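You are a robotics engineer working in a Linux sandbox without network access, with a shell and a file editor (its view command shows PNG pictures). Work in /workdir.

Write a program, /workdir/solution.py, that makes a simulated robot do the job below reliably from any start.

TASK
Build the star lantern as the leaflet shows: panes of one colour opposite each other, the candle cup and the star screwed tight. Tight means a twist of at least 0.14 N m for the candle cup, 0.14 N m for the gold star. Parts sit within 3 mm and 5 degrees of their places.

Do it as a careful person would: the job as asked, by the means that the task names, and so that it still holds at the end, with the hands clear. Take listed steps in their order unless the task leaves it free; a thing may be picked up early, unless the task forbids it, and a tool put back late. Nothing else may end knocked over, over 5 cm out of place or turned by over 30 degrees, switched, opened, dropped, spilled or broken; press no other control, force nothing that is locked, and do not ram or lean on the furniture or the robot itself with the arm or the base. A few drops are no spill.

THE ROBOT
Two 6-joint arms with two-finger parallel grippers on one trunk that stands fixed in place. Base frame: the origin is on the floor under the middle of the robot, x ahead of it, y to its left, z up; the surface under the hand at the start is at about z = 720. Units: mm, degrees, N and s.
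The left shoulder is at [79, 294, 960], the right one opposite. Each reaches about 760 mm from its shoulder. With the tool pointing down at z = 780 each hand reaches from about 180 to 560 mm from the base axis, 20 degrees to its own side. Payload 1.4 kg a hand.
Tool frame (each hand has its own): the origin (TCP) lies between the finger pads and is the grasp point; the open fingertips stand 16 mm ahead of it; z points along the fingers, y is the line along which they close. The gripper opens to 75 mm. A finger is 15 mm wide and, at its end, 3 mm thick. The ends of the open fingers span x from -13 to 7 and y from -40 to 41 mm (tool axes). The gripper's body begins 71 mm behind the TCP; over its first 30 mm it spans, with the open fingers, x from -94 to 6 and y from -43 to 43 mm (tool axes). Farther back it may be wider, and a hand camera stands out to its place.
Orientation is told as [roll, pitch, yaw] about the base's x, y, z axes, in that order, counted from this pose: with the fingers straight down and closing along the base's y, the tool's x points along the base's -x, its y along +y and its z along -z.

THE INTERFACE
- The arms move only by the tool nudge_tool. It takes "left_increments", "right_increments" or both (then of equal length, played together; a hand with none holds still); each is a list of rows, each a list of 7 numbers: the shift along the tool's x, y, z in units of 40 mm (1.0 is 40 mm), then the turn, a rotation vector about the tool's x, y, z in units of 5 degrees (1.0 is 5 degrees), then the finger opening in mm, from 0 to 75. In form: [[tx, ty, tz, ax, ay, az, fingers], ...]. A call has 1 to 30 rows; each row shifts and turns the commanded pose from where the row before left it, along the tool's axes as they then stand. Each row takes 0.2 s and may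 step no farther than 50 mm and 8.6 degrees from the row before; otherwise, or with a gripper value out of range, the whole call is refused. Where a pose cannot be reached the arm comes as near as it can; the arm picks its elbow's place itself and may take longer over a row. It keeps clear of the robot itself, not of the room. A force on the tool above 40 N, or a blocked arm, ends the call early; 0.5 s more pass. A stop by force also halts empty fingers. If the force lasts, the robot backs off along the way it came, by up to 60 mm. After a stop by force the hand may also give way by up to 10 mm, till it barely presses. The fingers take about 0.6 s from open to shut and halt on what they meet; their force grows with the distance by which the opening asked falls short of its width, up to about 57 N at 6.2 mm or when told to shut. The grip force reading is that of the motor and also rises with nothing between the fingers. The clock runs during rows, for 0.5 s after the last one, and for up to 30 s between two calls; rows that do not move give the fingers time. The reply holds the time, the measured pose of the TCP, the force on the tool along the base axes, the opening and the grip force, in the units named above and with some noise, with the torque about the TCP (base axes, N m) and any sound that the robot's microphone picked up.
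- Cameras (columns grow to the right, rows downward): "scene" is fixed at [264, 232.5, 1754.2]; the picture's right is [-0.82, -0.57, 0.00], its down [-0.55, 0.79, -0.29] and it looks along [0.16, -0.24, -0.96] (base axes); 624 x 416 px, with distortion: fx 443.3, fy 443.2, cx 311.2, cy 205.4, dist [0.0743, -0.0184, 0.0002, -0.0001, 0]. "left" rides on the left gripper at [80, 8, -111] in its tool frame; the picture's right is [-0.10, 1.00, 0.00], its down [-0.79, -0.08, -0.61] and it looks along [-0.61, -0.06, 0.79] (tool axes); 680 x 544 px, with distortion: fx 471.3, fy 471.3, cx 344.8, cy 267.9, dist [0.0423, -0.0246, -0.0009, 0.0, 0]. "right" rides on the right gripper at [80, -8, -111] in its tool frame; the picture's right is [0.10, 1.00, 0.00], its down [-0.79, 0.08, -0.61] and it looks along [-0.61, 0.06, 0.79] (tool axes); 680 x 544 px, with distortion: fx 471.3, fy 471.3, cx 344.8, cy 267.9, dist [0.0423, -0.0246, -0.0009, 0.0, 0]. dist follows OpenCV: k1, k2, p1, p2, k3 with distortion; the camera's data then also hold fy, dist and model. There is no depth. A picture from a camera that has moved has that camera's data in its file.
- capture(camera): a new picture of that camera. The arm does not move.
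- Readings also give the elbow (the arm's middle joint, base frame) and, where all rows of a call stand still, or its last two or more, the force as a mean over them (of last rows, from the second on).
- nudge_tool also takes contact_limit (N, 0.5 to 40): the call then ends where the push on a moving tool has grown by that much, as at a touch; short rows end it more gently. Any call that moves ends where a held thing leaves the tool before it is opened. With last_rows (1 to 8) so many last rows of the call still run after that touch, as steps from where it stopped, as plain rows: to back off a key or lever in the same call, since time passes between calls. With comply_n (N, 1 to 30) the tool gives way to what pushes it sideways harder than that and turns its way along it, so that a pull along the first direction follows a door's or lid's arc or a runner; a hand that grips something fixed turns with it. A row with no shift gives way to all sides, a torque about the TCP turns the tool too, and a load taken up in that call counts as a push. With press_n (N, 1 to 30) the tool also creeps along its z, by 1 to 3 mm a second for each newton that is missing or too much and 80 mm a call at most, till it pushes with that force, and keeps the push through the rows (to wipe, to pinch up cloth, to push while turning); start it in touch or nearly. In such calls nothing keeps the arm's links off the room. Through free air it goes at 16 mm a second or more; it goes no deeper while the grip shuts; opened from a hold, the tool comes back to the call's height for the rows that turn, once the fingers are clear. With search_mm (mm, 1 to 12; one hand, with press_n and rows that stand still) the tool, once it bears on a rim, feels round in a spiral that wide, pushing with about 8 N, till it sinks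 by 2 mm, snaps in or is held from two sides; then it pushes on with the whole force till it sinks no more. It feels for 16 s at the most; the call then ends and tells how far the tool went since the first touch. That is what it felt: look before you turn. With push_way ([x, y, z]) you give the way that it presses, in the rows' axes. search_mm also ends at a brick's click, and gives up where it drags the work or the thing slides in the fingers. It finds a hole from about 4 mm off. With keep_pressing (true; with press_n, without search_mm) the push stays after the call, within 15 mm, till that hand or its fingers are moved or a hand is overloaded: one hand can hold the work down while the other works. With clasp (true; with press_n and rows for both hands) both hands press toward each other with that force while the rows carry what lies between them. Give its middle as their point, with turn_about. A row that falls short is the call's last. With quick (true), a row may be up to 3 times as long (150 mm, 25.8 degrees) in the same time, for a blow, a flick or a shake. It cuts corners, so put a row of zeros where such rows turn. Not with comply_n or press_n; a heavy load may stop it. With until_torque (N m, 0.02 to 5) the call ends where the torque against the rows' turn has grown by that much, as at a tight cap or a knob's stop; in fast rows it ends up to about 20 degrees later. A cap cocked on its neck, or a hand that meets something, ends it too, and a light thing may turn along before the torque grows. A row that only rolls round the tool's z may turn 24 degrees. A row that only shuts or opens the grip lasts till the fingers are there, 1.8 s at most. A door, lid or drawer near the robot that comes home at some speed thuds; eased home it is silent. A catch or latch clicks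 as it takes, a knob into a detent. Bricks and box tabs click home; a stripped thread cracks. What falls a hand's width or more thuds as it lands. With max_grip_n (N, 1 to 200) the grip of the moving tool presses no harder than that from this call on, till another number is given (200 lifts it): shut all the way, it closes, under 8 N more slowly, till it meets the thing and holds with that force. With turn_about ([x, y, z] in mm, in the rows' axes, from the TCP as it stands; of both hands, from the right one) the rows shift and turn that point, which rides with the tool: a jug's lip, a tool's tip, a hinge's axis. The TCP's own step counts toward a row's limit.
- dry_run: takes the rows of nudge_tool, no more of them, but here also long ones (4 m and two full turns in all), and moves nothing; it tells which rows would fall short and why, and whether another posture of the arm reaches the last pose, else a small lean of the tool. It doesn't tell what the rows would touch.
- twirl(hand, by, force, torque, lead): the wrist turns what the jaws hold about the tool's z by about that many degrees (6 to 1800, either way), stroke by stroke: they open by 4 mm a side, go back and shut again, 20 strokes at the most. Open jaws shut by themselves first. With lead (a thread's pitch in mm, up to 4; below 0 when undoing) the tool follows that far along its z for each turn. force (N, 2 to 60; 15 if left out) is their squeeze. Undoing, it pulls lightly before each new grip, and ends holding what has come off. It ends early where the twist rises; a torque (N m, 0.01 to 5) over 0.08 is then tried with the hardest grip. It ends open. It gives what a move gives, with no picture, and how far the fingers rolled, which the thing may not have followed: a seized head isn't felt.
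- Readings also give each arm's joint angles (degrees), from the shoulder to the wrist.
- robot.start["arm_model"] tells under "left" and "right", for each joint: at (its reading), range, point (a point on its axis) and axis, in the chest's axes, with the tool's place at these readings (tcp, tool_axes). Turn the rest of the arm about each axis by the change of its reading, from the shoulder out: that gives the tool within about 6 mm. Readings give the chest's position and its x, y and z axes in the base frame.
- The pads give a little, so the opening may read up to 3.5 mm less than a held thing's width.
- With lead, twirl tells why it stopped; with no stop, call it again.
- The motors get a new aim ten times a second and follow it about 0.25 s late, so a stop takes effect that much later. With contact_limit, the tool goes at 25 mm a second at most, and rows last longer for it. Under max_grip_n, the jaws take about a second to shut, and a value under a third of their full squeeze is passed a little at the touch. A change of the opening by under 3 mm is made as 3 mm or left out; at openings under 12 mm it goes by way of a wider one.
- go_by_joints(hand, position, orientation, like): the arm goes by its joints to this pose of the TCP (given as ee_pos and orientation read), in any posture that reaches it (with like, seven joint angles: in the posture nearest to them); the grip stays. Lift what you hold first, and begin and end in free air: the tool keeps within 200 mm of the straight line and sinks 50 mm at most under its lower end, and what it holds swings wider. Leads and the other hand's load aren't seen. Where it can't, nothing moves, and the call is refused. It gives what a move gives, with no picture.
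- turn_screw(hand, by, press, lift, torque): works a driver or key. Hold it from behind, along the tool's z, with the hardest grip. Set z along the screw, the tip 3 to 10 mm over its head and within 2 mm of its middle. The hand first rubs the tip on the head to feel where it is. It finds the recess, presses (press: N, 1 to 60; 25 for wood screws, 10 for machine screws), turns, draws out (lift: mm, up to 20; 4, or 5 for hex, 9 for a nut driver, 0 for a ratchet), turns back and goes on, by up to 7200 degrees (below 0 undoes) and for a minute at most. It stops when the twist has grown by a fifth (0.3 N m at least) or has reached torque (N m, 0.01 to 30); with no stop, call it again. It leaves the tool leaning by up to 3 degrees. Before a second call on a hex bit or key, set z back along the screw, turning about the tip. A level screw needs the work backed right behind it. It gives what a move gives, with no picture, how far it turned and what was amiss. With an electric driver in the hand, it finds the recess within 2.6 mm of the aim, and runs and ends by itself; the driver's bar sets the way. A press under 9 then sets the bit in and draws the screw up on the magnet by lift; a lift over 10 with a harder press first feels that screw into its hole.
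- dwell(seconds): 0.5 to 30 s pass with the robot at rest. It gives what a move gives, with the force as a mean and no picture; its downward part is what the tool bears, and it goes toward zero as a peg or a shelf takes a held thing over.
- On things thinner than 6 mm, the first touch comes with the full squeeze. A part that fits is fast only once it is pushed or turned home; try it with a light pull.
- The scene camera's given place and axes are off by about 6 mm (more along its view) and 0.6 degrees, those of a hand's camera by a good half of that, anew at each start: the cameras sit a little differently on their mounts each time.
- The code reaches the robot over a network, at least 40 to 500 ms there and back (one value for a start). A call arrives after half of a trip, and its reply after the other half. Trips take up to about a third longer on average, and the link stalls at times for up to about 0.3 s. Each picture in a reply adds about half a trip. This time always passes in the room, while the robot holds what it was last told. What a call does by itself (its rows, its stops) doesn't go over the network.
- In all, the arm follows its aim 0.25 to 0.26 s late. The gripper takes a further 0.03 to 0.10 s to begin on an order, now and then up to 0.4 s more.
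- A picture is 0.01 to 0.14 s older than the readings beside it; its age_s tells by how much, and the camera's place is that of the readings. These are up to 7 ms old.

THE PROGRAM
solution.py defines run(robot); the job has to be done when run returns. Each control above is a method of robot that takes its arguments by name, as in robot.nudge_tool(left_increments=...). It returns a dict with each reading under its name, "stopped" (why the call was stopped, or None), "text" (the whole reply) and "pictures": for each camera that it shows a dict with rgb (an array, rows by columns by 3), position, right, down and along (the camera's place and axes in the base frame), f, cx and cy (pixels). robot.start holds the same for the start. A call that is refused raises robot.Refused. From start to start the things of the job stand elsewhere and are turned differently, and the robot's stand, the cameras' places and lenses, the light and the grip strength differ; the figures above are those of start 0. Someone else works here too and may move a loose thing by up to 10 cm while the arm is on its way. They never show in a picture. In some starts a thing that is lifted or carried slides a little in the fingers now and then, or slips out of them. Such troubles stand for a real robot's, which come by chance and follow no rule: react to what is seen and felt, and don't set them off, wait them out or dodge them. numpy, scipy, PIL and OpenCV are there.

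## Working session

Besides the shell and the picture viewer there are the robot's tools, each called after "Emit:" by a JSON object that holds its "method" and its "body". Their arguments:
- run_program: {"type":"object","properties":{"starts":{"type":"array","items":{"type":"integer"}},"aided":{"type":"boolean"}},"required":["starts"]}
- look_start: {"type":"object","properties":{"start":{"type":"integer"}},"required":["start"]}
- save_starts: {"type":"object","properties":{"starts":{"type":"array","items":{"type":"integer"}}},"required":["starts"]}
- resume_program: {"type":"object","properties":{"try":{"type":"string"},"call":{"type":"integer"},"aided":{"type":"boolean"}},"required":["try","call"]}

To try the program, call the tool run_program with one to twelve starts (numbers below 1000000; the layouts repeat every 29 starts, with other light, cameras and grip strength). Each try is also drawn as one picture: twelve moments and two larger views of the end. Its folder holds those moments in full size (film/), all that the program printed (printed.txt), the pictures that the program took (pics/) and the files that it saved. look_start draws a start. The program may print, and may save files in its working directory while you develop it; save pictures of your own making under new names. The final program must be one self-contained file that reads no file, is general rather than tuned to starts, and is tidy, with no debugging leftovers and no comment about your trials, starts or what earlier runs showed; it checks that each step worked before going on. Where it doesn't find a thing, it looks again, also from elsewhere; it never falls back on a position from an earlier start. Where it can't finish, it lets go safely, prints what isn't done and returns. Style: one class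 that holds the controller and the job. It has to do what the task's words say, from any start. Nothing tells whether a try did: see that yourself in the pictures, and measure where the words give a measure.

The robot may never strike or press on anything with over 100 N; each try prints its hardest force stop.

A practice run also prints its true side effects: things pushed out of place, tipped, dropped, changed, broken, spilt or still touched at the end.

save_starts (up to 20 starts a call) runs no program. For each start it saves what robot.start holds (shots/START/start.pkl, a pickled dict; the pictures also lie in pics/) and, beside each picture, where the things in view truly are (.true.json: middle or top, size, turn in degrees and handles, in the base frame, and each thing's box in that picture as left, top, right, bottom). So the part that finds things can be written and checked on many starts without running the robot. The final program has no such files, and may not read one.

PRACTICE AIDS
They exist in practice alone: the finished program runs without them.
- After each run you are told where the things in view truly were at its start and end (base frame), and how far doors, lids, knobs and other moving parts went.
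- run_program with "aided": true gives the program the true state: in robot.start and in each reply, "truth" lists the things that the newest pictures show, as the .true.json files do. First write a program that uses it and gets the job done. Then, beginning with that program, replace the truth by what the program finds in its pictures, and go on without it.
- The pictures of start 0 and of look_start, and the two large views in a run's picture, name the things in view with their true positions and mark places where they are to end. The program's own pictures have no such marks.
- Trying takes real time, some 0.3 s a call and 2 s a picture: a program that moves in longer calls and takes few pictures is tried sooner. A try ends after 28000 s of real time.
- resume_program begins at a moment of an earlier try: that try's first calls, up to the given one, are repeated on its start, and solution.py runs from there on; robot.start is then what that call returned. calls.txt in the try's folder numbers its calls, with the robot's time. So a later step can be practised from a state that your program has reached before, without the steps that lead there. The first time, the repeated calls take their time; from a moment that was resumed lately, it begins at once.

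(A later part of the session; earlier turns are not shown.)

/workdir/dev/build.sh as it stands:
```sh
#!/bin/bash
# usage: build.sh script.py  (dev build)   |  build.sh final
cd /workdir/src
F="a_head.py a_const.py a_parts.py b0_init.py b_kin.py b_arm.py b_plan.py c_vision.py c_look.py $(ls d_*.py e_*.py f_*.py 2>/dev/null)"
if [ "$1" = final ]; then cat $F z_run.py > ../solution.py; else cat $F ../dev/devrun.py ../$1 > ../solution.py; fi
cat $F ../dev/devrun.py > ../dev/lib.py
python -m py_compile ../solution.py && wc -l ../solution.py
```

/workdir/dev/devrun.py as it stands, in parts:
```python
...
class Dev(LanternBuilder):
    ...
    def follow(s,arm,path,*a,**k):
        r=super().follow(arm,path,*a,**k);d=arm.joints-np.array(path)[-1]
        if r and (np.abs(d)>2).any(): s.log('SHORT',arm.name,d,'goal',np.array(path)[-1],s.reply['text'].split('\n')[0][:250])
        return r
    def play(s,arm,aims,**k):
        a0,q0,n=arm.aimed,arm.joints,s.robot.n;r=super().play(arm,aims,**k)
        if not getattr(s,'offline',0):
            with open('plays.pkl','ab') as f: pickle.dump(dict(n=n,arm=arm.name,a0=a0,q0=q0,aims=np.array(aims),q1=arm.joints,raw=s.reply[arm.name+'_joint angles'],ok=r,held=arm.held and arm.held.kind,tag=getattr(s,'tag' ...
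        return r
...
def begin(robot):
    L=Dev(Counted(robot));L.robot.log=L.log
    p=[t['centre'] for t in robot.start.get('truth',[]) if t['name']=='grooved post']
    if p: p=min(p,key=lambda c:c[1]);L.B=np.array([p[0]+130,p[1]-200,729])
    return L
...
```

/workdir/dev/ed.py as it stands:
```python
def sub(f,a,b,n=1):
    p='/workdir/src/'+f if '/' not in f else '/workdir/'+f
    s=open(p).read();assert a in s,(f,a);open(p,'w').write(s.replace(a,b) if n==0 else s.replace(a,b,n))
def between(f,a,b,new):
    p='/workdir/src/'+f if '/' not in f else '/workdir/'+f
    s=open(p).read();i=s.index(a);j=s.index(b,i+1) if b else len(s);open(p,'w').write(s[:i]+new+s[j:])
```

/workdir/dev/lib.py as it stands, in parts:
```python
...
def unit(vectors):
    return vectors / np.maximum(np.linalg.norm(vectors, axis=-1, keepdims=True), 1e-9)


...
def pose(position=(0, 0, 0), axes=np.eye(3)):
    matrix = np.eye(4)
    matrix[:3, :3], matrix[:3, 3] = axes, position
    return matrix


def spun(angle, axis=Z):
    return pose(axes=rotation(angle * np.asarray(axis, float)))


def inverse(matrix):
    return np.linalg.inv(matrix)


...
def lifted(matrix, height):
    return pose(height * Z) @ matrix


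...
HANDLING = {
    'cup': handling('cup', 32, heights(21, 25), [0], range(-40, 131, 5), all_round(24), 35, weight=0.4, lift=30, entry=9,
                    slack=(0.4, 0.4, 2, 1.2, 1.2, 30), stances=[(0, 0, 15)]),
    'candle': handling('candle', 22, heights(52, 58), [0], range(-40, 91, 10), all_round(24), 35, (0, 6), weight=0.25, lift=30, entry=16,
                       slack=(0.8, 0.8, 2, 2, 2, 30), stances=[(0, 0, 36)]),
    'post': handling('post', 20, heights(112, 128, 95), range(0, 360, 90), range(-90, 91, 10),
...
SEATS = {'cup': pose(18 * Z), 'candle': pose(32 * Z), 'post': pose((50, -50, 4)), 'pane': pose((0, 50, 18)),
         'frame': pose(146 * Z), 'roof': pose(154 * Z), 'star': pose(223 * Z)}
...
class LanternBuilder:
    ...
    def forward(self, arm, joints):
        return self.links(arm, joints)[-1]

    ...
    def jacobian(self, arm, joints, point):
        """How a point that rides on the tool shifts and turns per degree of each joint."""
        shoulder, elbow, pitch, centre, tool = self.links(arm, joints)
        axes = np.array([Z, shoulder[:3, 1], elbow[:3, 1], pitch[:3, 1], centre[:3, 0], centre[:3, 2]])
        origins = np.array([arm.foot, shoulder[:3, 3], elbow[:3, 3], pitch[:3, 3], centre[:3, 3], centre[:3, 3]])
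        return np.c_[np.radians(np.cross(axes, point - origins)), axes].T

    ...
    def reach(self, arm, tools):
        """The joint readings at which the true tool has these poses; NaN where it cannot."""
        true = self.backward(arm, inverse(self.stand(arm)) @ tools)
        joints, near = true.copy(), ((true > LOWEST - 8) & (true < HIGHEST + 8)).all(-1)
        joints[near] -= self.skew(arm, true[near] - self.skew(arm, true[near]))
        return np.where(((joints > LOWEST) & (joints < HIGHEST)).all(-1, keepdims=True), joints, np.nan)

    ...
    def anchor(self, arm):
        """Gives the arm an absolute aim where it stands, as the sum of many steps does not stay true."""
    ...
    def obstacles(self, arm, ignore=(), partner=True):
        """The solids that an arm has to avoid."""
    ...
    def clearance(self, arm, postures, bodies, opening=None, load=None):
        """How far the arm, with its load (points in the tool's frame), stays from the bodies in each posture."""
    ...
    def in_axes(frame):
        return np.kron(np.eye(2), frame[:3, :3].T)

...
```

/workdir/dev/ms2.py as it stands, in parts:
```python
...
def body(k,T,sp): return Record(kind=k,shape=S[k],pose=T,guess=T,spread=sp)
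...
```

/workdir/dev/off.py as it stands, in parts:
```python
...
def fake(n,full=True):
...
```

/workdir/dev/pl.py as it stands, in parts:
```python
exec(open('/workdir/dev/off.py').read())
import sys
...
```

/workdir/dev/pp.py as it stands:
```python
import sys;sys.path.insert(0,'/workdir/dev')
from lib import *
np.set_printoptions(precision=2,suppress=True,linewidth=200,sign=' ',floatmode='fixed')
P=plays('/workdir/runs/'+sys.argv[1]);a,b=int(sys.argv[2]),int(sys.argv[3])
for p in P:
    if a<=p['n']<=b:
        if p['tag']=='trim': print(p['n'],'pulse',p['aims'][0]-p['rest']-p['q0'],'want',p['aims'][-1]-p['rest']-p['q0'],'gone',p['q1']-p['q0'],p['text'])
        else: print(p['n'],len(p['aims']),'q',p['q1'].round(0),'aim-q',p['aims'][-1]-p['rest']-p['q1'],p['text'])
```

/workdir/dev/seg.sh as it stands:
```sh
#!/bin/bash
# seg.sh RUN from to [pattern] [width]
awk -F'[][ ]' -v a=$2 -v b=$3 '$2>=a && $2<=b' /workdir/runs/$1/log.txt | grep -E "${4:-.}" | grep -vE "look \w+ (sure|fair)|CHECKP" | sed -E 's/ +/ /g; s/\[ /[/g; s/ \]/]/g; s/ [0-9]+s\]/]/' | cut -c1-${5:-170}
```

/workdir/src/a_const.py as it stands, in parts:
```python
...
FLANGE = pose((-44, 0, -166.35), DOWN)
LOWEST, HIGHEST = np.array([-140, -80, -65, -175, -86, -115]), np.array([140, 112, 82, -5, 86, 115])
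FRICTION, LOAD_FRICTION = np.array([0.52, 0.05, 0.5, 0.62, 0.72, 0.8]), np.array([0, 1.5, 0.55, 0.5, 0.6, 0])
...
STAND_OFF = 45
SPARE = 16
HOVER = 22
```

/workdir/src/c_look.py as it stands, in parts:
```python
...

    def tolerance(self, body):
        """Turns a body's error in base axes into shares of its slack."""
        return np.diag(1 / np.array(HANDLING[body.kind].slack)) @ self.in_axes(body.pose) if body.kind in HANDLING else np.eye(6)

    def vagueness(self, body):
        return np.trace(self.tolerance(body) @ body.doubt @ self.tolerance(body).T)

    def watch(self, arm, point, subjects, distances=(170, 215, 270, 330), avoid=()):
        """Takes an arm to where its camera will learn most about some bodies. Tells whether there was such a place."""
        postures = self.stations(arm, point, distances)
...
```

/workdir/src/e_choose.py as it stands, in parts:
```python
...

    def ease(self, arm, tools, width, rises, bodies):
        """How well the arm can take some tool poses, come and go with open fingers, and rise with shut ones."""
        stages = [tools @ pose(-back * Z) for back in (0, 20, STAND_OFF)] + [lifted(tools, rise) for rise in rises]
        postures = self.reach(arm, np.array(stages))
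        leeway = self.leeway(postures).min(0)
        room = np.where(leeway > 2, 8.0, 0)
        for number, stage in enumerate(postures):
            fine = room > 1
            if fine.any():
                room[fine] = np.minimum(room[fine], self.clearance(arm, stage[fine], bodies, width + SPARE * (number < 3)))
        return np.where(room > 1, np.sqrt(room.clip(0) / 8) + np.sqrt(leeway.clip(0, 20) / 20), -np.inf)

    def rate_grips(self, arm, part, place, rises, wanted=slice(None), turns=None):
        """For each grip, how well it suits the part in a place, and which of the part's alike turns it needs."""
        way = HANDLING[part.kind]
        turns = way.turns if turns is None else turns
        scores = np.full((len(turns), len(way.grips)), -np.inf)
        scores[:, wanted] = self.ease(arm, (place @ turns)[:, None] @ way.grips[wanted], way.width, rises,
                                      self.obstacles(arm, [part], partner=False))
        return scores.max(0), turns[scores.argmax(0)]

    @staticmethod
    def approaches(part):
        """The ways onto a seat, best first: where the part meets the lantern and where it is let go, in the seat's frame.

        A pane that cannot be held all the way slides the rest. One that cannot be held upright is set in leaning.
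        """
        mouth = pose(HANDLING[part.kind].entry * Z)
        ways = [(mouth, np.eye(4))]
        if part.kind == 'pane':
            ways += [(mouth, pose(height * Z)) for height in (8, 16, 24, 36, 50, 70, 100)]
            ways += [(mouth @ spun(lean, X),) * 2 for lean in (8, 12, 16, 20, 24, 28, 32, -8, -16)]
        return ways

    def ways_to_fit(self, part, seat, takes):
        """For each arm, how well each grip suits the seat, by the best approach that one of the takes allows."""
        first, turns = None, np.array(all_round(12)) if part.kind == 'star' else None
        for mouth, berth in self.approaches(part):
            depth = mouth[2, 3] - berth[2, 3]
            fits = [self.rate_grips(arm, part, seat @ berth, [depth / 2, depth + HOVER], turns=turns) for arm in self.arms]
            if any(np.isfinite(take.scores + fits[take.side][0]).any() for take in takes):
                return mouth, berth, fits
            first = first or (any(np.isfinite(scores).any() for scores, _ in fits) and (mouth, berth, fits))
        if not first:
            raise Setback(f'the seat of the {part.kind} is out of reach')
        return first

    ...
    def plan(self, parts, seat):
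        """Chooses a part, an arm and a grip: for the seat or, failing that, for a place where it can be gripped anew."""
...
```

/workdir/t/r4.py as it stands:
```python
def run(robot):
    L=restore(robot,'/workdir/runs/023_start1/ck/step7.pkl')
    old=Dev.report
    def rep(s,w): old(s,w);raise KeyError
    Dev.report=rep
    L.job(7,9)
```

```bash
cd /workdir; R=$(ls runs | tail -1); echo $R; dev/seg.sh $R 945 1500 "line|SWUNG|measure|SHORT|STOP|TOOK|grasp|LETGO|trim|slid|SOUND|SEAT" 140 | head -60
```

```text
027_start1
[954] measure pane 0.73 108 chg [0.08 0.55 -0.21 0.37 0.53 -0.17] vague 7.62 true [-0.7 -1.1 0.7] t3 y0.0
[958] trim True 1 [-0.85 1.6 -1.32 -0.3 0.28 0.13] -> [-0.52 0.35 -0.77 -0.45 0.14 -0.25]
[961] grasp 0.72 88 chg [0.43 -0.28 -1.64 0.13 0.17 -0.15] w 2.0
[961] TOOK pane 2.0 54.7
[965] measure pane 0.82 88 chg [-0.23 -2.47 -0.1 -0.73 0.01 0.52] vague 59.34 true [-2.7 3.4 -0.6] t16 y89.0
[970] measure pane 0.77 272 chg [-2.37 0.29 -0.53 1.03 0.71 0.7] vague 2.83 true [-1.4 2.3 0.4] t16 y89.0
[982] trim False 10 [-4.44 -0.97 -10.23 -0.52 1.61 -0.15] -> [-0.59 -0.67 -3.62 -0.51 -0.61 0.46]
[982] line False [3.81 -6.63 32.67 0.98 -0.1 -1.1]
[984] measure pane 0.76 263 chg [-0.06 -0.65 -0.81 -0.08 0.02 0.06] vague 3.15 true [-1. 2.1 0.1] t16 y90.0
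[992] trim True 6 [0.29 0.87 4.81 -0. -0.23 0.08] -> [-0.13 -0.32 1.16 -0.3 -0.02 -0.07]
[992] line False [1.14 0.31 7.87 0.57 0.17 -0.6]
[994] measure pane 0.78 258 chg [0.03 -0.07 0.01 0.07 0.01 0.05] vague 3.06 true [-2. 3.2 0.4] t17 y90.0
[994] line True [0.86 0.14 3.78 0.47 -0.42 0.22]
[998] measure pane 0.85 287 chg [-0.54 1.64 0.76 -0.39 -0.21 0.19] vague 1.94 true [-0.4 0.1 -0.6] t17 y90.0
[1009] trim False 10 [0.28 -1.71 0.02 -0.01 0.22 -0.22] -> [-0.08 -1.92 3.33 -0.27 -0.58 0.36]
[1009] line False [0.39 1.8 4.9 0.09 -0.68 0.22]
[1011] measure pane 0.83 284 chg [0.03 -0.51 0.52 -0.35 -0.16 0.05] vague 1.95 true [-1.1 0.2 -0.3] t16 y89.0
[1022] trim True 9 [-2.86 0.42 -4.04 -0.12 0.6 0.22] -> [-0.14 0.36 -1.25 0.02 0.12 0.09]
[1022] line False [1.29 0.17 1.35 0.4 0.18 -0.6]
[1024] measure pane 0.84 287 chg [-1.06 2.72 0.34 -0.39 -0.19 0.27] vague 1.98 true [-1.6 1. -0.8] t17 y90.0
[1033] trim True 7 [-1.85 -1.04 -5.45 0.03 0.68 -0.04] -> [-0.27 -0.07 1.58 0.34 0.4 -0.15]
[1033] line False [-0.89 2.65 6.06 0.06 -0.6 0.11]
[1035] measure pane 0.86 283 chg [-0.01 0.63 0.67 -0.42 -0.22 0.11] vague 1.9 true [-1.1 0.2 -0.4] t17 y90.0
[1046] trim False 10 [-1.51 1.21 1.21 0.36 0.42 0.15] -> [0.76 -0.2 6.11 0.18 -0.86 -0.12]
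[1046] line False [2.19 -1.05 3.73 -0.28 -0.89 -0.14]
[1048] measure pane 0.85 279 chg [-0.17 0.63 0.89 -0.34 -0.25 -0.11] vague 1.91 true [-0.8 1.1 -0.] t16 y90.0
[1059] trim False 10 [0.92 -0.11 5.99 0.1 -0.82 0.1] -> [-1.19 1. 9.96 -0.28 -0.53 0.15]
[1059] line False [-0.32 0.25 -0.94 -0.01 0.38 -0.11]
[1061] measure pane 0.85 274 chg [-0.09 0.4 0.91 -0.28 -0.17 0.14] vague 1.94 true [-0.6 0. -0.] t16 y90.0
[1073] trim False 10 [-3.05 1.26 9.52 -0.11 -0.15 0.05] -> [1.75 0.58 -0.03 -0.87 -2.4 0.48]
[1073] line False [2.01 -0.84 -4.91 0.43 0.16 0.05]
[1075] measure pane 0.87 286 chg [0.53 -0.68 0.85 -0.28 -0.13 0.01] vague 2.0 true [-0.8 0.1 -0.4] t14 y90.0
[1087] trim False 10 [-0.07 1.37 3.59 0.18 -0.3 0.07] -> [2.42 0.71 -0.68 -0.36 -1.39 0.19]
[1087] line False [-0.89 -1.43 4.99 0.95 1.99 -0.55]
[1088] SHORT right [0.01 -1.13 2.81 -1.6 -0. -0.01] goal [10.78 63.8 -63.87 -46.39 71.08 58.21] time: 1976.9
```

```bash
cd /workdir && python dev/pp.py 027_start1 1034 1088 | sed -E 's/ +/ /g' | cut -c1-170 | head -48
```

```text
1036 pulse [ 0.00 0.00 0.00 0.00 1.83 -0.61] want [ 0.00 0.00 0.00 0.00 0.35 -0.19] gone [ 0.00 0.00 -0.34 0.35 0.36 0.00] 
1037 pulse [ 0.00 0.00 0.00 0.00 0.00 -0.76] want [ 0.00 0.00 0.00 0.00 0.00 -0.19] gone [ 0.00 0.00 0.00 -0.02 0.01 -0.42] 
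1038 pulse [ 0.00 0.00 0.00 0.00 0.00 1.08] want [ 0.00 -0.00 -0.00 -0.00 -0.00 0.17] gone [ 0.00 0.07 -0.82 0.21 0.00 0.42] 
1039 pulse [ 0.00 0.00 1.72 0.00 0.00 -0.99] want [ 0.00 0.00 0.39 0.00 0.00 -0.48] gone [ 0.00 0.00 -0.09 0.00 0.10 -0.49] 
1040 pulse [ 0.00 0.00 0.00 0.00 0.00 -1.26] want [ 0.00 0.00 0.00 0.00 0.00 -0.71] gone [ 0.00 0.00 -0.39 0.42 0.00 -0.51] 
1041 pulse [ 0.00 0.00 0.00 0.00 0.00 -0.78] want [ 0.00 0.00 0.00 0.00 0.00 -0.22] gone [ 0.00 0.04 -0.38 0.10 0.00 -0.01] 
1042 pulse [ 0.00 2.46 0.00 0.00 0.00 0.00] want [ 0.00 0.56 0.00 0.00 0.00 -0.00] gone [ 0.00 3.22 -2.93 2.00 0.00 0.03] 
1043 pulse [ 0.00 -3.07 0.00 0.00 0.00 1.25] want [ 0.00 -0.78 -0.00 -0.01 -0.01 0.42] gone [ 0.00 -0.54 0.75 0.08 0.00 0.40] 
1044 pulse [ 0.00 -3.08 0.00 -1.10 0.00 1.28] want [ 0.00 -0.69 -0.00 -0.29 -0.01 0.44] gone [ 0.00 -0.87 1.33 -1.24 0.02 0.18] 
1045 pulse [ 0.00 -2.72 0.00 0.00 0.00 1.14] want [ 0.00 -0.47 -0.00 -0.00 -0.00 0.22] gone [ 0.00 -0.05 0.00 -0.03 0.00 0.02] 
1049 pulse [ 0.00 0.00 0.00 0.00 0.00 1.75] want [ 0.00 -0.00 -0.00 -0.00 -0.00 0.60] gone [ 0.00 0.00 0.19 -0.16 0.01 0.75] 
1050 pulse [ 0.00 0.00 0.00 0.00 0.00 -0.70] want [ 0.00 0.00 0.00 0.00 0.00 -0.03] gone [ 0.00 0.03 -0.05 0.14 0.05 -0.38] 
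1051 pulse [ 0.00 -2.97 0.00 0.00 0.00 0.00] want [ 0.00 -0.50 -0.00 -0.00 -0.00 0.00] gone [ 0.00 0.00 -0.02 0.10 0.00 0.00] 
1052 pulse [ 0.00 -3.33 0.00 0.00 0.00 1.14] want [ 0.00 -0.48 -0.00 -0.00 -0.00 0.16] gone [ 0.00 -0.20 0.07 -0.04 0.02 0.00] 
1053 pulse [ 0.00 0.00 0.00 0.00 0.00 1.65] want [ 0.00 -0.00 -0.00 -0.00 -0.00 0.48] gone [ 0.00 0.00 0.01 0.00 0.00 0.29] 
1054 pulse [ 0.00 0.00 0.00 0.00 0.00 1.45] want [ 0.00 -0.00 -0.00 -0.00 -0.00 0.23] gone [ 0.00 0.00 0.09 -0.01 0.00 0.31] 
1055 pulse [ 0.00 0.00 0.00 0.00 0.00 1.23] want [ 0.00 -0.00 -0.00 -0.00 -0.00 0.07] gone [ 0.00 -0.36 2.31 -2.61 0.26 -0.10] 
1056 pulse [-1.10 -3.48 0.00 0.00 0.00 -1.82] want [-0.10 -0.50 0.00 0.00 -0.00 -1.10] gone [-0.13 -0.03 -0.15 -0.07 0.00 -1.15] 
1057 pulse [ 0.00 -3.91 0.00 0.00 0.00 -1.06] want [ 0.00 -0.55 -0.00 -0.00 -0.00 -0.49] gone [-0.11 -0.07 -0.31 0.32 0.00 0.00] 
1058 pulse [ 0.00 0.00 0.00 0.00 1.76 0.00] want [ 0.00 0.00 0.00 0.00 0.29 -0.00] gone [-0.01 0.05 0.34 -0.18 0.02 0.00] 
1062 5 q [ 11.00 62.00 -55.00 -53.00 71.00 60.00] aim-q [ 0.23 -1.15 0.03 0.92 -0.23 -0.07] 
1063 pulse [ 0.00 0.00 0.00 0.00 2.19 -0.90] want [ 0.00 0.00 0.00 0.00 0.48 -0.20] gone [ 0.00 0.03 0.00 -0.08 0.00 -0.31] 
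1064 pulse [ 0.00 0.00 0.00 0.00 2.43 0.00] want [ 0.00 0.00 0.00 0.00 0.47 -0.00] gone [ 0.00 0.00 0.37 -0.81 0.54 0.00] 
1065 pulse [ 0.00 0.00 0.00 0.00 0.00 -1.33] want [ 0.00 0.00 0.00 0.00 0.00 -0.61] gone [ 0.00 0.00 0.28 -1.03 0.00 -0.38] 
1066 pulse [ 0.00 0.00 0.00 2.29 0.00 -1.56] want [ 0.00 0.00 0.00 0.45 0.00 -0.71] gone [ 0.00 0.00 0.11 -0.58 0.00 -0.73] 
1067 pulse [ 0.00 0.00 0.00 2.56 0.00 -1.50] want [ 0.00 0.00 0.00 0.49 0.00 -0.67] gone [ 0.00 -0.08 0.63 -1.59 0.01 -1.09] 
1068 pulse [-1.09 0.00 0.00 2.83 0.00 -1.68] want [-0.10 0.00 0.00 0.71 0.01 -0.98] gone [-0.04 0.05 -0.60 1.20 0.00 -0.95] 
1069 pulse [ 0.00 0.00 0.00 0.00 0.00 -0.67] want [ 0.00 0.00 0.00 0.00 0.00 -0.12] gone [ 0.00 0.26 -1.67 0.95 0.06 -0.02] 
1070 pulse [-1.11 0.00 0.00 2.29 0.00 -1.10] want [-0.09 0.00 0.00 0.44 0.00 -0.40] gone [-0.11 0.00 -0.01 1.12 0.00 -0.41] 
1071 pulse [ 0.00 -4.04 0.00 0.00 0.00 1.88] want [ 0.00 -0.46 -0.00 -0.01 -0.00 0.50] gone [-0.02 -0.62 -1.42 0.80 0.00 0.88] 
1072 pulse [ 0.00 2.02 0.00 1.98 0.00 -1.00] want [ 0.00 0.59 0.00 0.37 0.01 -0.32] gone [ 0.00 1.40 -1.78 2.19 0.00 -0.11] 
1076 6 q [ 11.00 61.00 -55.00 -52.00 71.00 60.00] aim-q [ 0.09 -0.57 0.57 -0.64 0.06 -0.29] 
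1077 pulse [ 0.00 0.00 0.00 0.00 2.19 1.49] want [ 0.00 0.00 0.00 0.00 0.30 0.33] gone [ 0.00 -0.15 1.40 -1.89 1.09 0.29] 
1078 pulse [-1.21 0.00 0.00 0.00 0.00 -1.35] want [-0.19 0.00 0.00 0.00 0.00 -0.52] gone [-0.42 0.00 0.01 0.05 0.05 -0.20] 
1079 pulse [ 0.00 0.00 0.00 0.00 2.15 -1.16] want [ 0.00 0.00 0.00 0.00 0.48 -0.23] gone [-0.06 -0.03 0.43 0.01 0.31 0.00] 
1080 pulse [ 0.99 -3.95 0.00 0.00 0.00 0.00] want [ 0.14 -0.45 -0.00 -0.00 -0.00 0.00] gone [ 0.32 -1.52 0.00 0.67 0.00 0.03] 
1081 pulse [ 0.00 0.00 0.00 0.00 -2.08 0.00] want [ 0.00 -0.00 -0.00 -0.00 -0.44 0.00] gone [ 0.02 0.03 -1.35 0.82 -0.90 0.00] 
1082 pulse [ 0.84 2.03 0.00 0.00 0.00 -1.24] want [ 0.09 0.90 0.00 0.01 0.01 -0.16] gone [ 0.03 0.43 0.00 -0.10 -0.05 -0.02] 
1083 pulse [ 0.00 1.90 0.00 0.00 0.00 -1.51] want [ 0.00 0.60 0.00 0.01 0.00 -0.28] gone [ 0.00 0.48 -0.83 0.20 0.00 -0.49] 
1084 pulse [ 0.00 1.94 0.00 0.00 0.00 -1.45] want [ 0.00 0.58 0.00 0.01 0.00 -0.32] gone [ 0.00 0.42 -0.60 0.20 0.00 -0.61] 
1085 pulse [ 0.00 1.87 0.00 0.00 0.00 -1.02] want [ 0.00 0.46 0.00 0.00 0.00 -0.08] gone [ 0.00 0.68 -1.02 0.59 0.00 -0.30] 
1086 pulse [ 0.00 0.00 0.00 0.00 0.00 -1.08] want [ 0.00 0.00 0.00 0.00 0.00 -0.22] gone [ 0.00 0.00 0.49 0.01 -0.01 -0.33] 
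1087 8 q [ 11.00 63.00 -61.00 -48.00 71.00 58.00] aim-q [-0.01 1.13 -2.81 1.60 0.00 0.01] 
```

```bash
cd /workdir && cat > t/r5.py <<'E'
def run(robot):
    np.set_printoptions(precision=1,suppress=True,linewidth=200,sign=' ',floatmode='fixed')
    L=begin(robot);arm=L.arms[1];L.anchor(arm);L.follow(arm,np.linspace(arm.joints,arm.home,8))
    for j3,j5 in ((-58,71),(-50,71),(-42,71),(-58,30),(-50,80),(-35,80)):
        q=np.array([-15,40-(j3+58)/2,j3,-40-(j3+58)/2,j5,58.]);L.follow(arm,np.linspace(arm.joints,q,8),learn=False);L.anchor(arm)
        a=arm.aimed.copy();out=[];q0=arm.joints
        for k,(j,s) in enumerate([(5,1.5),(5,-1.5),(5,1.5),(5,-1.5),(4,1.8),(4,-1.8),(1,1.2),(1,-1.2),(0,1),(0,-1)]):
            b=arm.joints;L.play(arm,[a+s*np.eye(6)[j]]*2+[a]);out.append(str((arm.joints-b)[1:4]))
        print(j3,j5,'sv %.2f'%np.linalg.svd(L.jacobian(arm,q,L.forward(arm,q)[:3,3])*np.array([1,1,1,3,3,3])[:,None])[1][-1],*out)
        w=np.array([0,1,-2,1,0,0.])
        for s in (-2.5,2,0):
            L.play(arm,[*np.linspace(arm.aimed,a+s*w,6)[1:],a+s*w]);print('   weak',s,(arm.joints-arm.aimed)[1:4],end='')
        print()
E
dev/build.sh t/r5.py
```

```text
1943 ../solution.py
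```

Emit:
{"method": "run_program", "body": {"starts": [10], "aided": true}}

```text
start 10: the program ran to its end; ended at 139 s after 92 calls; force stops 0; side effects: none; picture: runs/028_start10/film.png
truly, at the start (base frame, mm): short candle middle [478.0, -187.0, 765.0], turned -147.0 degrees; grooved post middle [530.0, 110.0, 807.0], turned -90.0 degrees; grooved post middle [530.0, 170.0, 807.0], turned -90.0 degrees; grooved post middle [530.0, 230.0, 807.0], turned -90.0 degrees; grooved post middle [530.0, 290.0, 807.0], turned -90.0 degrees; red pane middle [540.0, -317.0, 793.0], turned 0.0 degrees; green pane middle [540.0, -369.0, 793.0], turned 0.0 degrees; red pane middle [540.0, -421.0, 793.0], turned 0.0 degrees; green pane middle [540.0, -473.0, 793.0], turned 0.0 degrees; top frame middle [743.0, 214.0, 738.0], turned -180.0 degrees; tin roof middle [703.0, -415.0, 768.0], turned 28.0 degrees; candle cup middle [516.0, -136.0, 744.0], turned 131.0 degrees; gold star middle [552.0, -196.0, 737.0], turned -171.0 degrees
truly, at the end (base frame, mm): short candle middle [478.0, -187.0, 765.0], turned -147.0 degrees; grooved post middle [530.0, 110.0, 807.0], turned -90.0 degrees; grooved post middle [530.0, 170.0, 807.0], turned -90.0 degrees; grooved post middle [530.0, 230.0, 807.0], turned -90.0 degrees; grooved post middle [530.0, 290.0, 807.0], turned -90.0 degrees; red pane middle [540.0, -317.0, 793.0], turned 0.0 degrees; green pane middle [540.0, -369.0, 793.0], turned 0.0 degrees; red pane middle [540.0, -421.0, 793.0], turned 0.0 degrees; green pane middle [540.0, -473.0, 793.0], turned 0.0 degrees; top frame middle [743.0, 214.0, 738.0], turned -180.0 degrees; tin roof middle [703.0, -415.0, 768.0], turned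 28.0 degrees; candle cup middle [516.0, -136.0, 744.0], turned 131.0 degrees; gold star middle [552.0, -196.0, 737.0], turned -171.0 degrees
-58 71 sv 0.21 [-0.1  0.8 -0.4] [-0.3  0.5 -0.0] [-0.1  0.8 -0.8] [ 0.3 -1.5  0.9] [-0.2  1.2 -0.7] [-0.1  0.2  0.0] [ 0.3 -0.8  0.3] [-0.3  0.7 -0.3] [-0.0  0.0  0.0] [ 0.0 -0.0  0.0]
   weak -2.5 [ 1.7 -0.6  1.0]   weak 2 [-1.5  1.9 -1.1]   weak 0 [-0.1 -0.6  0.4]
-50 71 sv 0.28 [-0.1  0.3 -0.3] [ 0.0  1.1 -0.8] [ 0.1 -0.2  0.0] [-0.2  0.4 -0.5] [ 0.2 -0.5  0.6] [-0.1 -0.0  0.3] [-0.0  0.0 -0.0] [ 0.0 -0.2  0.1] [-0.2  0.3 -0.2] [ 0.0  0.2 -0.2]
   weak -2.5 [ 2.0 -0.9  0.9]   weak 2 [-1.7  2.1 -1.4]   weak 0 [-0.1 -0.4  0.3]
-42 71 sv 0.34 [-0.1  0.2 -0.3] [ 0.0 -0.1  0.2] [ 0.0  0.0  0.0] [-0.0  0.1 -0.3] [-0.0  0.1 -0.2] [ 0.0  0.1 -0.1] [ 0.0  0.0  0.0] [-0.0  0.0  0.0] [ 0.0  0.0 -0.0] [-0.0  0.1 -0.1]
   weak -2.5 [ 1.8 -0.7  0.9]   weak 2 [-1.6  1.9 -1.3]   weak 0 [ 0.1 -0.4  0.6]
-58 30 sv 0.31 [-0.3  0.5 -0.3] [ 0.3 -0.6  0.3] [-0.3  0.6 -0.3] [ 0.0 -0.1  0.0] [-0.0  0.1 -0.0] [ 0.3 -0.5  0.3] [-0.0  0.2 -0.1] [-0.2  0.4 -0.2] [ 0.3 -1.0  0.5] [-0.4  1.1 -0.4]
   weak -2.5 [ 1.6  0.3  0.2]   weak 2 [-1.9  4.2 -2.6]   weak 0 [-0.3  1.1 -1.0]
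-50 80 sv 0.18 [-0.1  0.1  0.3] [-0.0  0.1 -0.2] [ 0.0  0.1 -0.5] [-0.0  0.0  0.4] [ 0.0 -0.0  0.1] [ 0.0  0.0 -0.3] [ 0.0  0.5 -0.7] [-0.2  0.7 -0.3] [ 0.2 -1.8  2.2] [ 0.1 -0.5  1.0]
   weak -2.5 [ 2.1 -1.3  1.6]   weak 2 [-1.4  1.1 -0.7]   weak 0 [ 0.3 -1.6  1.2]
-35 80 sv 0.23 [ 0.0  0.3 -0.3] [-0.0  0.0  1.0] [ 0.0 -0.4  1.1] [-0.0  0.0 -0.2] [-0.0  0.5 -1.8] [ 0.0  0.0  0.2] [ 0.0  0.0  0.2] [-0.0  0.0  0.2] [ 0.0 -1.0  1.7] [ 0.0  0.0 -1.5]
   weak -2.5 [ 1.7 -0.5  0.5]   weak 2 [-1.6  2.2 -1.9]   weak 0 [ 0.3 -0.5  0.0]
```

```bash
cd /workdir && cat dev/pl.py dev/off.py && python - <<'E'
import sys;sys.path.insert(0,'dev')
from ed import *
sub('a_const.py',"np.array([-140, -80, -65, -175","np.array([-140, -80, -58, -175")
between('e_choose.py','    def ease(','    def rate_grips','''    @staticmethod
    def poise(postures):
        """How far postures are from a stretched elbow or a folded wrist. Below a third the joints get unsteady."""
        return np.sin(np.radians(np.minimum(postures[..., 2] + 76.2, 90))) * np.tanh(2.3 * np.cos(np.radians(postures[..., 4])))

    def ease(self, arm, tools, width, rises, bodies, steady=0.2):
        """How well the arm can take some tool poses, come and go with open fingers, and rise with shut ones."""
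        stages = [tools @ pose(-back * Z) for back in (20, STAND_OFF, 0)] + [lifted(tools, rise) for rise in rises]
        postures = self.reach(arm, np.array(stages))
        leeway, poise = self.leeway(postures).min(0), np.nan_to_num(self.poise(postures[2:]).min(0))
        room = np.where((leeway > 1) & (poise > steady), 8.0, 0)
        for number, stage in enumerate(postures):
            fine = room > 1
            if fine.any():
                room[fine] = np.minimum(room[fine], self.clearance(arm, stage[fine], bodies, width + SPARE * (number < 3)))
        merit = np.sqrt(room.clip(0) / 8) + 0.5 * np.sqrt(leeway.clip(0, 20) / 20) + 4 * poise.clip(0, 0.45) - 1.3
        return np.where(room > 1, merit, -np.inf)

''')
sub('e_choose.py',"wanted=slice(None), turns=None):","wanted=slice(None), turns=None, steady=0.2):")
sub('e_choose.py',"self.obstacles(arm, [part], partner=False))\n        return scores.max(0)","self.obstacles(arm, [part], partner=False), steady)\n        return scores.max(0)")
sub('e_choose.py',"for lean in (8, 12, 16, 20, 24, 28, 32, -8, -16)]","for lean in (8, -8, 12, 16, -16, 20, 24, 28, 32, 36)]")
sub('e_choose.py','''        for mouth, berth in self.approaches(part):
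            depth = mouth[2, 3] - berth[2, 3]
            fits = [self.rate_grips(arm, part, seat @ berth, [depth / 2, depth + HOVER], turns=turns) for arm in self.arms]
''','''        for steady, (mouth, berth) in itertools.product((0.33, 0.2) if part.kind == 'pane' else [0.2], self.approaches(part)):
            depth = mouth[2, 3] - berth[2, 3]
            fits = [self.rate_grips(arm, part, seat @ berth, [depth / 2, depth + HOVER - 8], turns=turns, steady=steady)
                    for arm in self.arms]
''')
between('c_look.py','    def tolerance(','    def vagueness','''    def tolerance(self, body):
        """Turns a body's error in base axes into shares of its slack. A leaning pane may lean a little more or less."""
        slack, across = np.array(HANDLING[body.kind].slack), unit(np.cross(Z, body.pose[:3, 0]))
        if body.kind != 'pane':
            return np.diag(1 / slack) @ self.in_axes(body.pose)
        slack[3] += 8 * abs(body.pose[2, 1])
        return np.diag(1 / slack) @ self.in_axes(pose(axes=np.c_[np.cross(across, Z), across, Z]))

''')
E
cat > dev/pl6.py <<'E'
import sys;sys.path.insert(0,'/workdir/dev')
from off import *
np.set_printoptions(precision=0,suppress=True,linewidth=200)
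for n in map(int,sys.argv[1:]):
    L=fake(n);L.loud=0
    def put(p,seat): p.seat=seat;p.pose=L.base.pose@seat;p.firm=True
    put(L.cup,SEATS['cup']);put(L.candle,SEATS['candle'])
    for p,t in zip(L.posts,(0,90,-90,180)): put(p,spun(t)@SEATS['post'])
    out=[]
    for c,t in (('red',-90),('red',90),('green',0),('green',180)):
        seat=spun(t)@SEATS['pane']
        try:
            P=L.plan([p for p in L.panes if p.colour==c and p.seat is None],L.base.pose@seat);q=L.reach(P.arm,L.base.pose@seat@P.mouth@P.grip)
            out.append('%s %.1f t%.0f h%.0f l%.0f p%.2f%s'%(P.arm.name[0],P.score,np.degrees(np.arccos(-P.grip[2,2])),P.berth[2,3],np.degrees(np.arcsin((P.berth@inverse(P.turn))[2,1])),L.poise(q),' via' if P.place is not None else ''));put(P.part,seat)
        except Setback as e: out.append(str(e));put([p for p in L.panes if p.colour==c and p.seat is None][0],seat)
    print(n,L.base.pose[:2,3],' | '.join(out))
E
dev/build.sh t/r4.py; time python dev/pl6.py 9 0 3 1 4 26 10 25
```

```text
exec(open('/workdir/dev/off.py').read())
import sys
print({k:len(w.grips) for k,w in HANDLING.items()})
def gs(g):
    z=g[:3,2];return f'@{g[0,3]:.0f},{g[1,3]:.0f},{g[2,3]:.0f} t{np.degrees(np.arccos(-z[2])):.0f}'
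for n in map(int,sys.argv[1:]):
    L=fake(n);out=[f'{n} B={L.base.pose[0,3]:.0f},{L.base.pose[1,3]:.0f}']
    steps=[('cup',0),('candle',0)]+[('post',a) for a in (0,90,-90,180)]+[('pane',a) for a in (-90,90,0,180)]+[('frame',0),('roof',0),('star',0)]
    for k,(kind,a) in enumerate(steps):
        seat=L.base.pose@spun(a)@SEATS[kind];t=time.process_time();txt=''
        parts=[p for p in L.things if p.kind==kind and p.seat is None]
        if kind=='pane': parts=[p for p in parts if any(p is q for q in L.panes[(k-6)//2::2])]
        if not parts: continue
        try:
            for hop in range(4):
                P=L.plan(parts,seat);txt+=f' {P.arm.name[0]}{P.score:.1f}'
                if P.place is None: break
                P.part.pose=P.place;txt+='>'
            if kind=='pane': txt+=f' h{P.berth[2,3]:.0f} lean{np.degrees(np.arccos(P.berth[2,2])):.0f} {gs(P.grip)}'
            p=P.part
        except Setback as e: txt+=' FAIL '+str(e);p=parts[0]
        p.pose=seat;p.seat=1;out.append(f'{kind[:4]}{a if kind in("post","pane") else ""}{txt} ({time.process_time()-t:.0f}s)')
    print(' | '.join(out),flush=True)
exec(open('/workdir/dev/lib.py').read())
import json
def truth(n):
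    seen={}
    for c in('scene','left','right'):
        for t in json.load(open(f'/workdir/shots/{n}/pics/000_{c}.true.json'))['things']: seen[(t['name'],tuple(t['centre']))]=t
    return list(seen.values())
def fake(n,full=True):
    st=pickle.load(open(f'/workdir/shots/{n}/start.pkl','rb'))
    L=LanternBuilder(Record(start=st,capture=lambda camera:st))
    if not full: return L
    th=truth(n);p=min((t['centre'] for t in th if t['name']=='grooved post'),key=lambda c:c[1]);B=np.array([p[0]+130,p[1]-200,729])
    L.board,L.base=L.add('board',pose(B)),L.add('base',pose(B))
    L.posts=[L.add('post',pose(B+s)) for s in POST_RACK];L.panes=[L.add('pane',pose(B+s)) for s in PANE_RACK]
    for t in th:
        k=KIND.get(t['name'])
        if k in('cup','candle','frame','roof','star'):
            R=rotation([0,0,t['yaw']])@rotation([t['tilt'] if k=='star' else 0,0,0])
            setattr(L,k,L.add(k,pose(np.array(t['centre'])-R[:,2]*t['size'][2]/2,R)))
    for a in L.arms: a.joints=a.home.copy()
    return L
1947 ../solution.pyTraceback (most recent call last):
  File "/workdir/dev/pl6.py", line 13, in <module>
    P=L.plan([p for p in L.panes if p.colour==c and p.seat is None],L.base.pose@seat);q=L.reach(P.arm,L.base.pose@seat@P.mouth@P.grip)
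  File "<string>", line 1348, in plan
IndexError: list index out of range

real	0m3.199s
user	0m2.426s
sys	0m0.736s
```

```bash
cd /workdir && sed -i "s/^    for a in L.arms: a.joints=a.home.copy()/    for p,c in zip(L.panes,('red','green')*2): p.colour=c\n&/" dev/off.py && time python dev/pl6.py 9 0 3 1 4 26 10 25
```

```text
9 [510.  10.] l 3.1 t65 h128 l8 p0.63 | r 3.8 t45 h0 l0 p0.67 | r 3.6 t50 h0 l0 p0.54 | r 3.9 t40 h0 l0 p0.76
0 [560.  10.] l 3.5 t70 h128 l12 p0.50 | r 3.7 t60 h0 l0 p0.60 | r 3.4 t60 h0 l0 p0.59 | r 3.9 t50 h0 l0 p0.72
3 [560.  60.] l 3.8 t70 h128 l12 p0.47 | r 3.4 t60 h0 l0 p0.49 | l 3.1 t70 h8 l0 p0.97 | r 3.7 t55 h0 l0 p0.63
1 [610. -40.] r 3.4 t75 h128 l20 p0.41 | r 2.9 t70 h8 l0 p0.40 | r 3.5 t60 h0 l0 p0.57 | r 3.8 t50 h0 l0 p0.60
4 [610. -90.] r 4.0 t60 h128 l24 p0.56 | r 4.0 t65 h128 l-8 p0.60 | r 3.7 t60 h0 l0 p0.70 | r 3.9 t50 h0 l0 p0.73
26 [ 610. -140.] r 3.9 t60 h128 l24 p0.51 | r 3.8 t60 h128 l-8 p0.58 | r 3.8 t50 h0 l0 p0.60 | r 3.9 t50 h0 l0 p0.81
10 [660. -90.] r 3.9 t60 h128 l32 p0.51 | r 4.0 t60 h128 l-16 p0.59 | r 3.2 t65 h0 l0 p0.63 | r 3.7 t60 h0 l0 p0.70
25 [660.  10.] r 3.4 t70 h128 l32 p0.43 | r 3.3 t75 h128 l-8 p0.40 | r 3.2 t75 h16 l0 p0.50 | r 3.2 t65 h0 l0 p0.63
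real	0m14.677s
user	0m13.380s
sys	0m0.:00s
```

Emit:
{"method": "resume_program", "body": {"try": "023_start1", "call": 945, "aided": true}}

```text
start 1: the program ran to its end; ended at 3099 s after 855 calls; force stops 0; side effects: none; picture: runs/029_start1/film.png
truly, at the start (base frame, mm): short candle middle [411.0, -105.0, 765.0], turned 36.0 degrees; grooved post middle [480.0, 160.0, 807.0], turned -90.0 degrees; grooved post middle [480.0, 220.0, 807.0], turned -90.0 degrees; grooved post middle [480.0, 280.0, 807.0], turned -90.0 degrees; grooved post middle [480.0, 340.0, 807.0], turned -90.0 degrees; red pane middle [490.0, -267.0, 793.0], turned 0.0 degrees; green pane middle [490.0, -319.0, 793.0], turned 0.0 degrees; red pane middle [490.0, -371.0, 793.0], turned 0.0 degrees; green pane middle [490.0, -423.0, 793.0], turned 0.0 degrees; top frame middle [637.0, 226.0, 738.0], turned 114.0 degrees; tin roof middle [664.0, -382.0, 768.0], turned 120.0 degrees; candle cup middle [532.0, 101.0, 744.0], turned -60.0 degrees; gold star middle [395.0, -184.0, 735.0], turned -26.0 degrees; lantern board middle [565.0, -40.0, 734.0], turned -90.0 degrees; lantern base middle [610.0, -40.0, 742.0], turned -90.0 degrees
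truly, at the end (base frame, mm): short candle middle [609.0, -40.0, 797.0], turned 46.0 degrees; grooved post middle [659.0, 10.0, 811.0], turned 90.0 degrees; grooved post middle [659.0, -90.0, 811.0], turned -90.0 degrees; grooved post middle [559.0, 10.0, 811.0], turned 90.0 degrees; grooved post middle [559.0, -90.0, 811.0], turned -179.0 degrees; red pane middle [559.0, -41.0, 811.0], turned 90.0 degrees; green pane middle [490.0, -320.0, 793.0], turned 0.0 degrees; red pane middle [659.0, -41.0, 811.0], turned 90.0 degrees; green pane middle [490.0, -424.0, 793.0], turned 0.0 degrees; top frame middle [637.0, 226.0, 738.0], turned 114.0 degrees; tin roof middle [664.0, -382.0, 768.0], turned 120.0 degrees; candle cup middle [609.0, -40.0, 762.0], turned -77.0 degrees; gold star middle [390.0, -184.0, 733.0], turned -39.0 degrees; lantern base middle [609.0, -40.0, 742.0], turned -90.0 degrees; lantern board middle [565.0, -40.0, 734.0], turned -90.0 degrees; lantern leaflet middle [885.0, -36.0, 853.0], turned -91.0 degrees
1800 the pane is not on its seat; trying again
CRASH 8 KeyError()
```

```bash
cd /workdir; R=$(ls runs | tail -1); echo $R; dev/seg.sh $R 945 1500 "PLAN|line|SWUNG|measure|SHORT|STOP|TOOK|LETGO|trim|slid|SOUND|SEAT" 130 | head -64
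```

```text
029_start1
[945] PLAN pane right 3.39 grip [0. 0. 112.] tilt 70 berth h128 lean20 cpu 1
[955] measure pane 0.83 108 chg [0.33 0.4 -0.25 1.29 -0.05 -0.09] vague 7.42 true [-0.3 0. 0.8] t3 y0.0
[960] trim True 2 [-0.36 0.11 -2.92 0.03 0.05 0.13] -> [-0.15 0.14 0.83 0.09 -0.11 0.1]
[963] TOOK pane 2.0 54.9
[967] measure pane 0.78 91 chg [-0.03 -2.62 -0.32 -0.49 -0.08 0.67] vague 66.56 true [-3.6 2.4 1.8] t20 y90.0
[972] measure pane 0.79 252 chg [-2.49 -0.7 1.63 0.77 0.51 0.81] vague 4.45 true [-1.9 1.8 -0.9] t20 y90.0
[981] trim True 7 [2.57 0.46 3.08 -0.25 -0.85 -0.19] -> [0.04 0.03 -0.74 -0.38 -0.25 -0.12]
[981] line False [-3.94 -0.61 25.11 0.68 0.58 0.53]
[983] measure pane 0.8 263 chg [0.52 -0.94 -0.6 -0.46 -0.08 -0.22] vague 2.87 true [-2.1 2. -0.6] t21 y90.0
[983] line True [0.89 -0.78 5.07 0.02 -0.27 -0.27]
[987] measure pane 0.7 208 chg [-0.28 -0.02 0.01 -0.05 -0.13 0.15] vague 3.46 true [-1.7 2.1 -0.5] t21 y90.0
[999] trim False 10 [0.45 1.5 2.94 0.05 -0.23 -0.] -> [-0.25 -0.61 -1.06 -0.53 -0.28 0.02]
[999] line False [1.04 -1.34 5.13 -0.03 -0.39 0.11]
[1001] measure pane 0.66 208 chg [-0.67 0.42 -0.04 -0.09 -0.09 0.25] vague 3.41 true [-1.4 2.2 -0.4] t20 y90.0
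[1001] line True [0.53 0.76 6.01 0.57 -0.12 0.2]
[1003] off SWUNG2 [0.09 0.62 -5.08 0.42 0.61 0.19] F [-13.1 -1.7 -0.7] aim-q [0. 2.3 -0.3 0.5 -0.01 0.01] w 2.0
[1005] measure pane 0.67 202 chg [0.13 2.1 1.05 1.29 0.03 0.61] vague 9.06 true [-0.9 1.6 -0.7] t20 y90.0
[1010] measure pane 0.86 89 chg [1.4 -2.73 0.24 -0.23 -0.43 0.11] vague 52.85 true [-2.1 3. -1.9] t20 y88.0
[1014] measure pane 0.75 254 chg [-0.12 -2.65 -1.06 -0.91 0.27 -0.72] vague 5.47 true [-1.1 2. -0.8] t20 y88.0
[1022] trim True 6 [1.86 1.21 3.15 0.5 -0.46 0.36] -> [0.02 -0.42 -0.77 0.15 0.18 0.1]
[1022] line False [-3.12 -0.68 17.98 -0.65 0.74 -1.18]
[1024] measure pane 0.76 261 chg [0.23 0.05 0.12 -0.34 -0.21 -0.04] vague 2.64 true [-1.4 0.4 -0.1] t21 y89.0
[1024] line True [0.47 0.6 5.86 -0.39 -0.84 -0.21]
[1028] measure pane 0.79 248 chg [0.23 0.17 0.59 -0.06 -0.15 0.07] vague 2.54 true [-0.8 1.1 -0.3] t21 y89.0
[1040] trim False 10 [-2.5 -0.92 -8.55 -0.05 0.91 0.23] -> [-0.33 -0.99 0.95 -0.08 -0.56 0.57]
[1040] line False [2.04 0.65 7.12 -0.42 -1.12 -1.05]
[1042] measure pane 0.82 248 chg [0.31 -0.17 0.57 -0.06 -0.17 0.07] vague 2.42 true [-0.9 0.6 -0.7] t20 y90.0
[1050] trim True 6 [-2.11 -0.85 -4.05 0.07 0.75 0.01] -> [0.1 -0.06 0.85 0.38 -0.85 0.06]
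[1050] line False [0.81 0.88 4.09 0.21 0.09 -0.74]
[1052] measure pane 0.83 250 chg [0.43 0.03 0.73 -0.05 -0.16 0.09] vague 2.39 true [-0.7 0.8 -1.1] t20 y91.0
[1052] line True [0.47 0.55 4.35 -0.24 0.41 -0.07]
[1053] off SWUNG1 [0.56 0.3 -5.8 -0.49 0.89 0.07] F [-14.7 -1.4 -0.3] aim-q [0. 1.66 0.12 -0.01 -0.01 -0.44] w 2.0
[1055] measure pane 0.82 240 chg [0.28 0.14 1.32 -0.07 -0.41 0.45] vague 3.69 true [-1.2 0.8 -0.3] t19 y91.0
[1056] slid [-2.63 -0.36 -8.92 -0.25 0.91 0.28] F [-6.5 1.1 -2.5] w 13.9
[1058] slid [-2.65 -0.08 -9.08 -0.28 0.79 0.52] F [6. 0.4 1.] w 22.0
[1060] slid [-2.46 0.28 -8.87 -0.14 0.71 0.54] F [4.4 0.4 -0.7] w 31.9
[1062] slid [-3.37 -0.14 -7.61 -0.23 0.45 0.49] F [9.2 1.8 1.8] w 44.1
[1064] slid [-1.21 0.54 -4.3 -0.03 -0.11 0.51] F [6.6 1.7 0.5] w 44.1
[1067] slid [-2.06 -0.4 -6.1 -0.15 0.7 -0.] F [5.7 1.2 0.6] w 44.1
[1070] measure pane 0.7 46 chg [0.02 -0. 0.13 -0.09 0.17 0.35] vague 50.03 true [-1.4 0.2 0.4] t0 y90.0
[1070] SEAT pane 0.7 [0.04 0.09 0.07 -0.09 0.17 0.4]
[1073] PLAN pane right 2.68 grip [15. 0. 119.] tilt 70 berth h8 lean0 cpu 0
[1078] measure pane 0.58 97 chg [-0.58 -0.07 -0.04 3.09 -1.18 1.81] vague 9.16 true [1.8 2.5 0.6] t3 y0.0
[1088] trim True 6 [7.56 0.54 5.58 0.52 -1.11 0.] -> [0.16 -0.11 -1.51 0.29 0.3 0.05]
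[1091] TOOK pane 2.0 55.1
[1095] measure pane 0.74 92 chg [-0.19 1.75 -0.02 0.83 0.09 0.02] vague 50.77 true [-3.8 5.9 -0.8] t1 y90.0
[1099] measure pane 0.66 271 chg [-1.71 4.84 -1.93 0.95 0.43 -0.31] vague 2.15 true [-2.5 2.9 1.1] t1 y90.0
[1111] trim False 10 [-2.35 -4.2 -7.13 -0.94 1.42 -0.64] -> [0.31 -5.17 -1.57 -5. 0.1 -0.98]
[1111] line False [-1.09 3.94 15.6 0.6 0.33 0.15]
[1113] measure pane 0.71 262 chg [1.12 -1.15 2.01 0.35 -0.27 -0.25] vague 2.17 true [-2. 2.1 1.7] t6 y91.0
[1115] SHORT right [-0.21 0.4 0.2 -2.08 3.79 0.47] goal [14.31 50.46 -44.9 -38.73 65.79 55.27] time: 2062.8
[1125] trim False 10 [-3.04 -12.59 -5.14 -3.45 1.09 -2.03] -> [0.81 -0.62 2.44 -6.12 -2.94 0.57]
[1125] line False [-0.04 2.77 8.33 5.42 -0.97 1.]
[1127] measure pane 0.69 260 chg [0.61 0.38 -0.1 0.03 -0.05 0.06] vague 2.21 true [-2.6 2. 1.9] t7 y89.0
[1139] trim False 10 [1.31 -3.2 4.83 -0.76 -0.53 -0.63] -> [0.97 -0. 0.88 0.12 -0.52 -0.13]
[1139] line False [-0.92 -0.72 3.25 6.21 2.26 -0.03]
[1141] measure pane 0.64 262 chg [-3.13 3.62 -1.9 0.59 0.71 0.05] vague 2.7 true [-2.4 2.2 1.5] t0 y90.0
[1152] trim False 10 [4.93 -3.71 2.97 -0.47 -1.24 -0.64] -> [3.62 2.43 3.94 0.75 -0.95 -0.38]
[1152] line False [-4. 3.82 2.2 0.6 0.7 0.63]
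[1154] measure pane 0.56 262 chg [0.24 -0.28 -0.35 -1.57 -0.14 -0.3] vague 2.44 true [-2.2 0.5 0.8] t2 y90.0
[1166] trim False 10 [-1.1 4.86 7.37 1.42 -0.11 0.59] -> [1.22 1.9 2.87 1.49 0.45 0.26]
[1166] line False [-2.24 -1.98 0.88 -2.21 0.3 -0.68]
[1168] measure pane 0.65 262 chg [0.99 -0.6 1.15 0.38 -0.29 -0.41] vague 2.43 true [-1. -1.7 0.3] t2 y90.0
[1180] trim False 10 [-4.98 2.25 -0.77 0.89 1.21 0.63] -> [0.74 0.44 0.14 0.94 -0.09 0.88]
```

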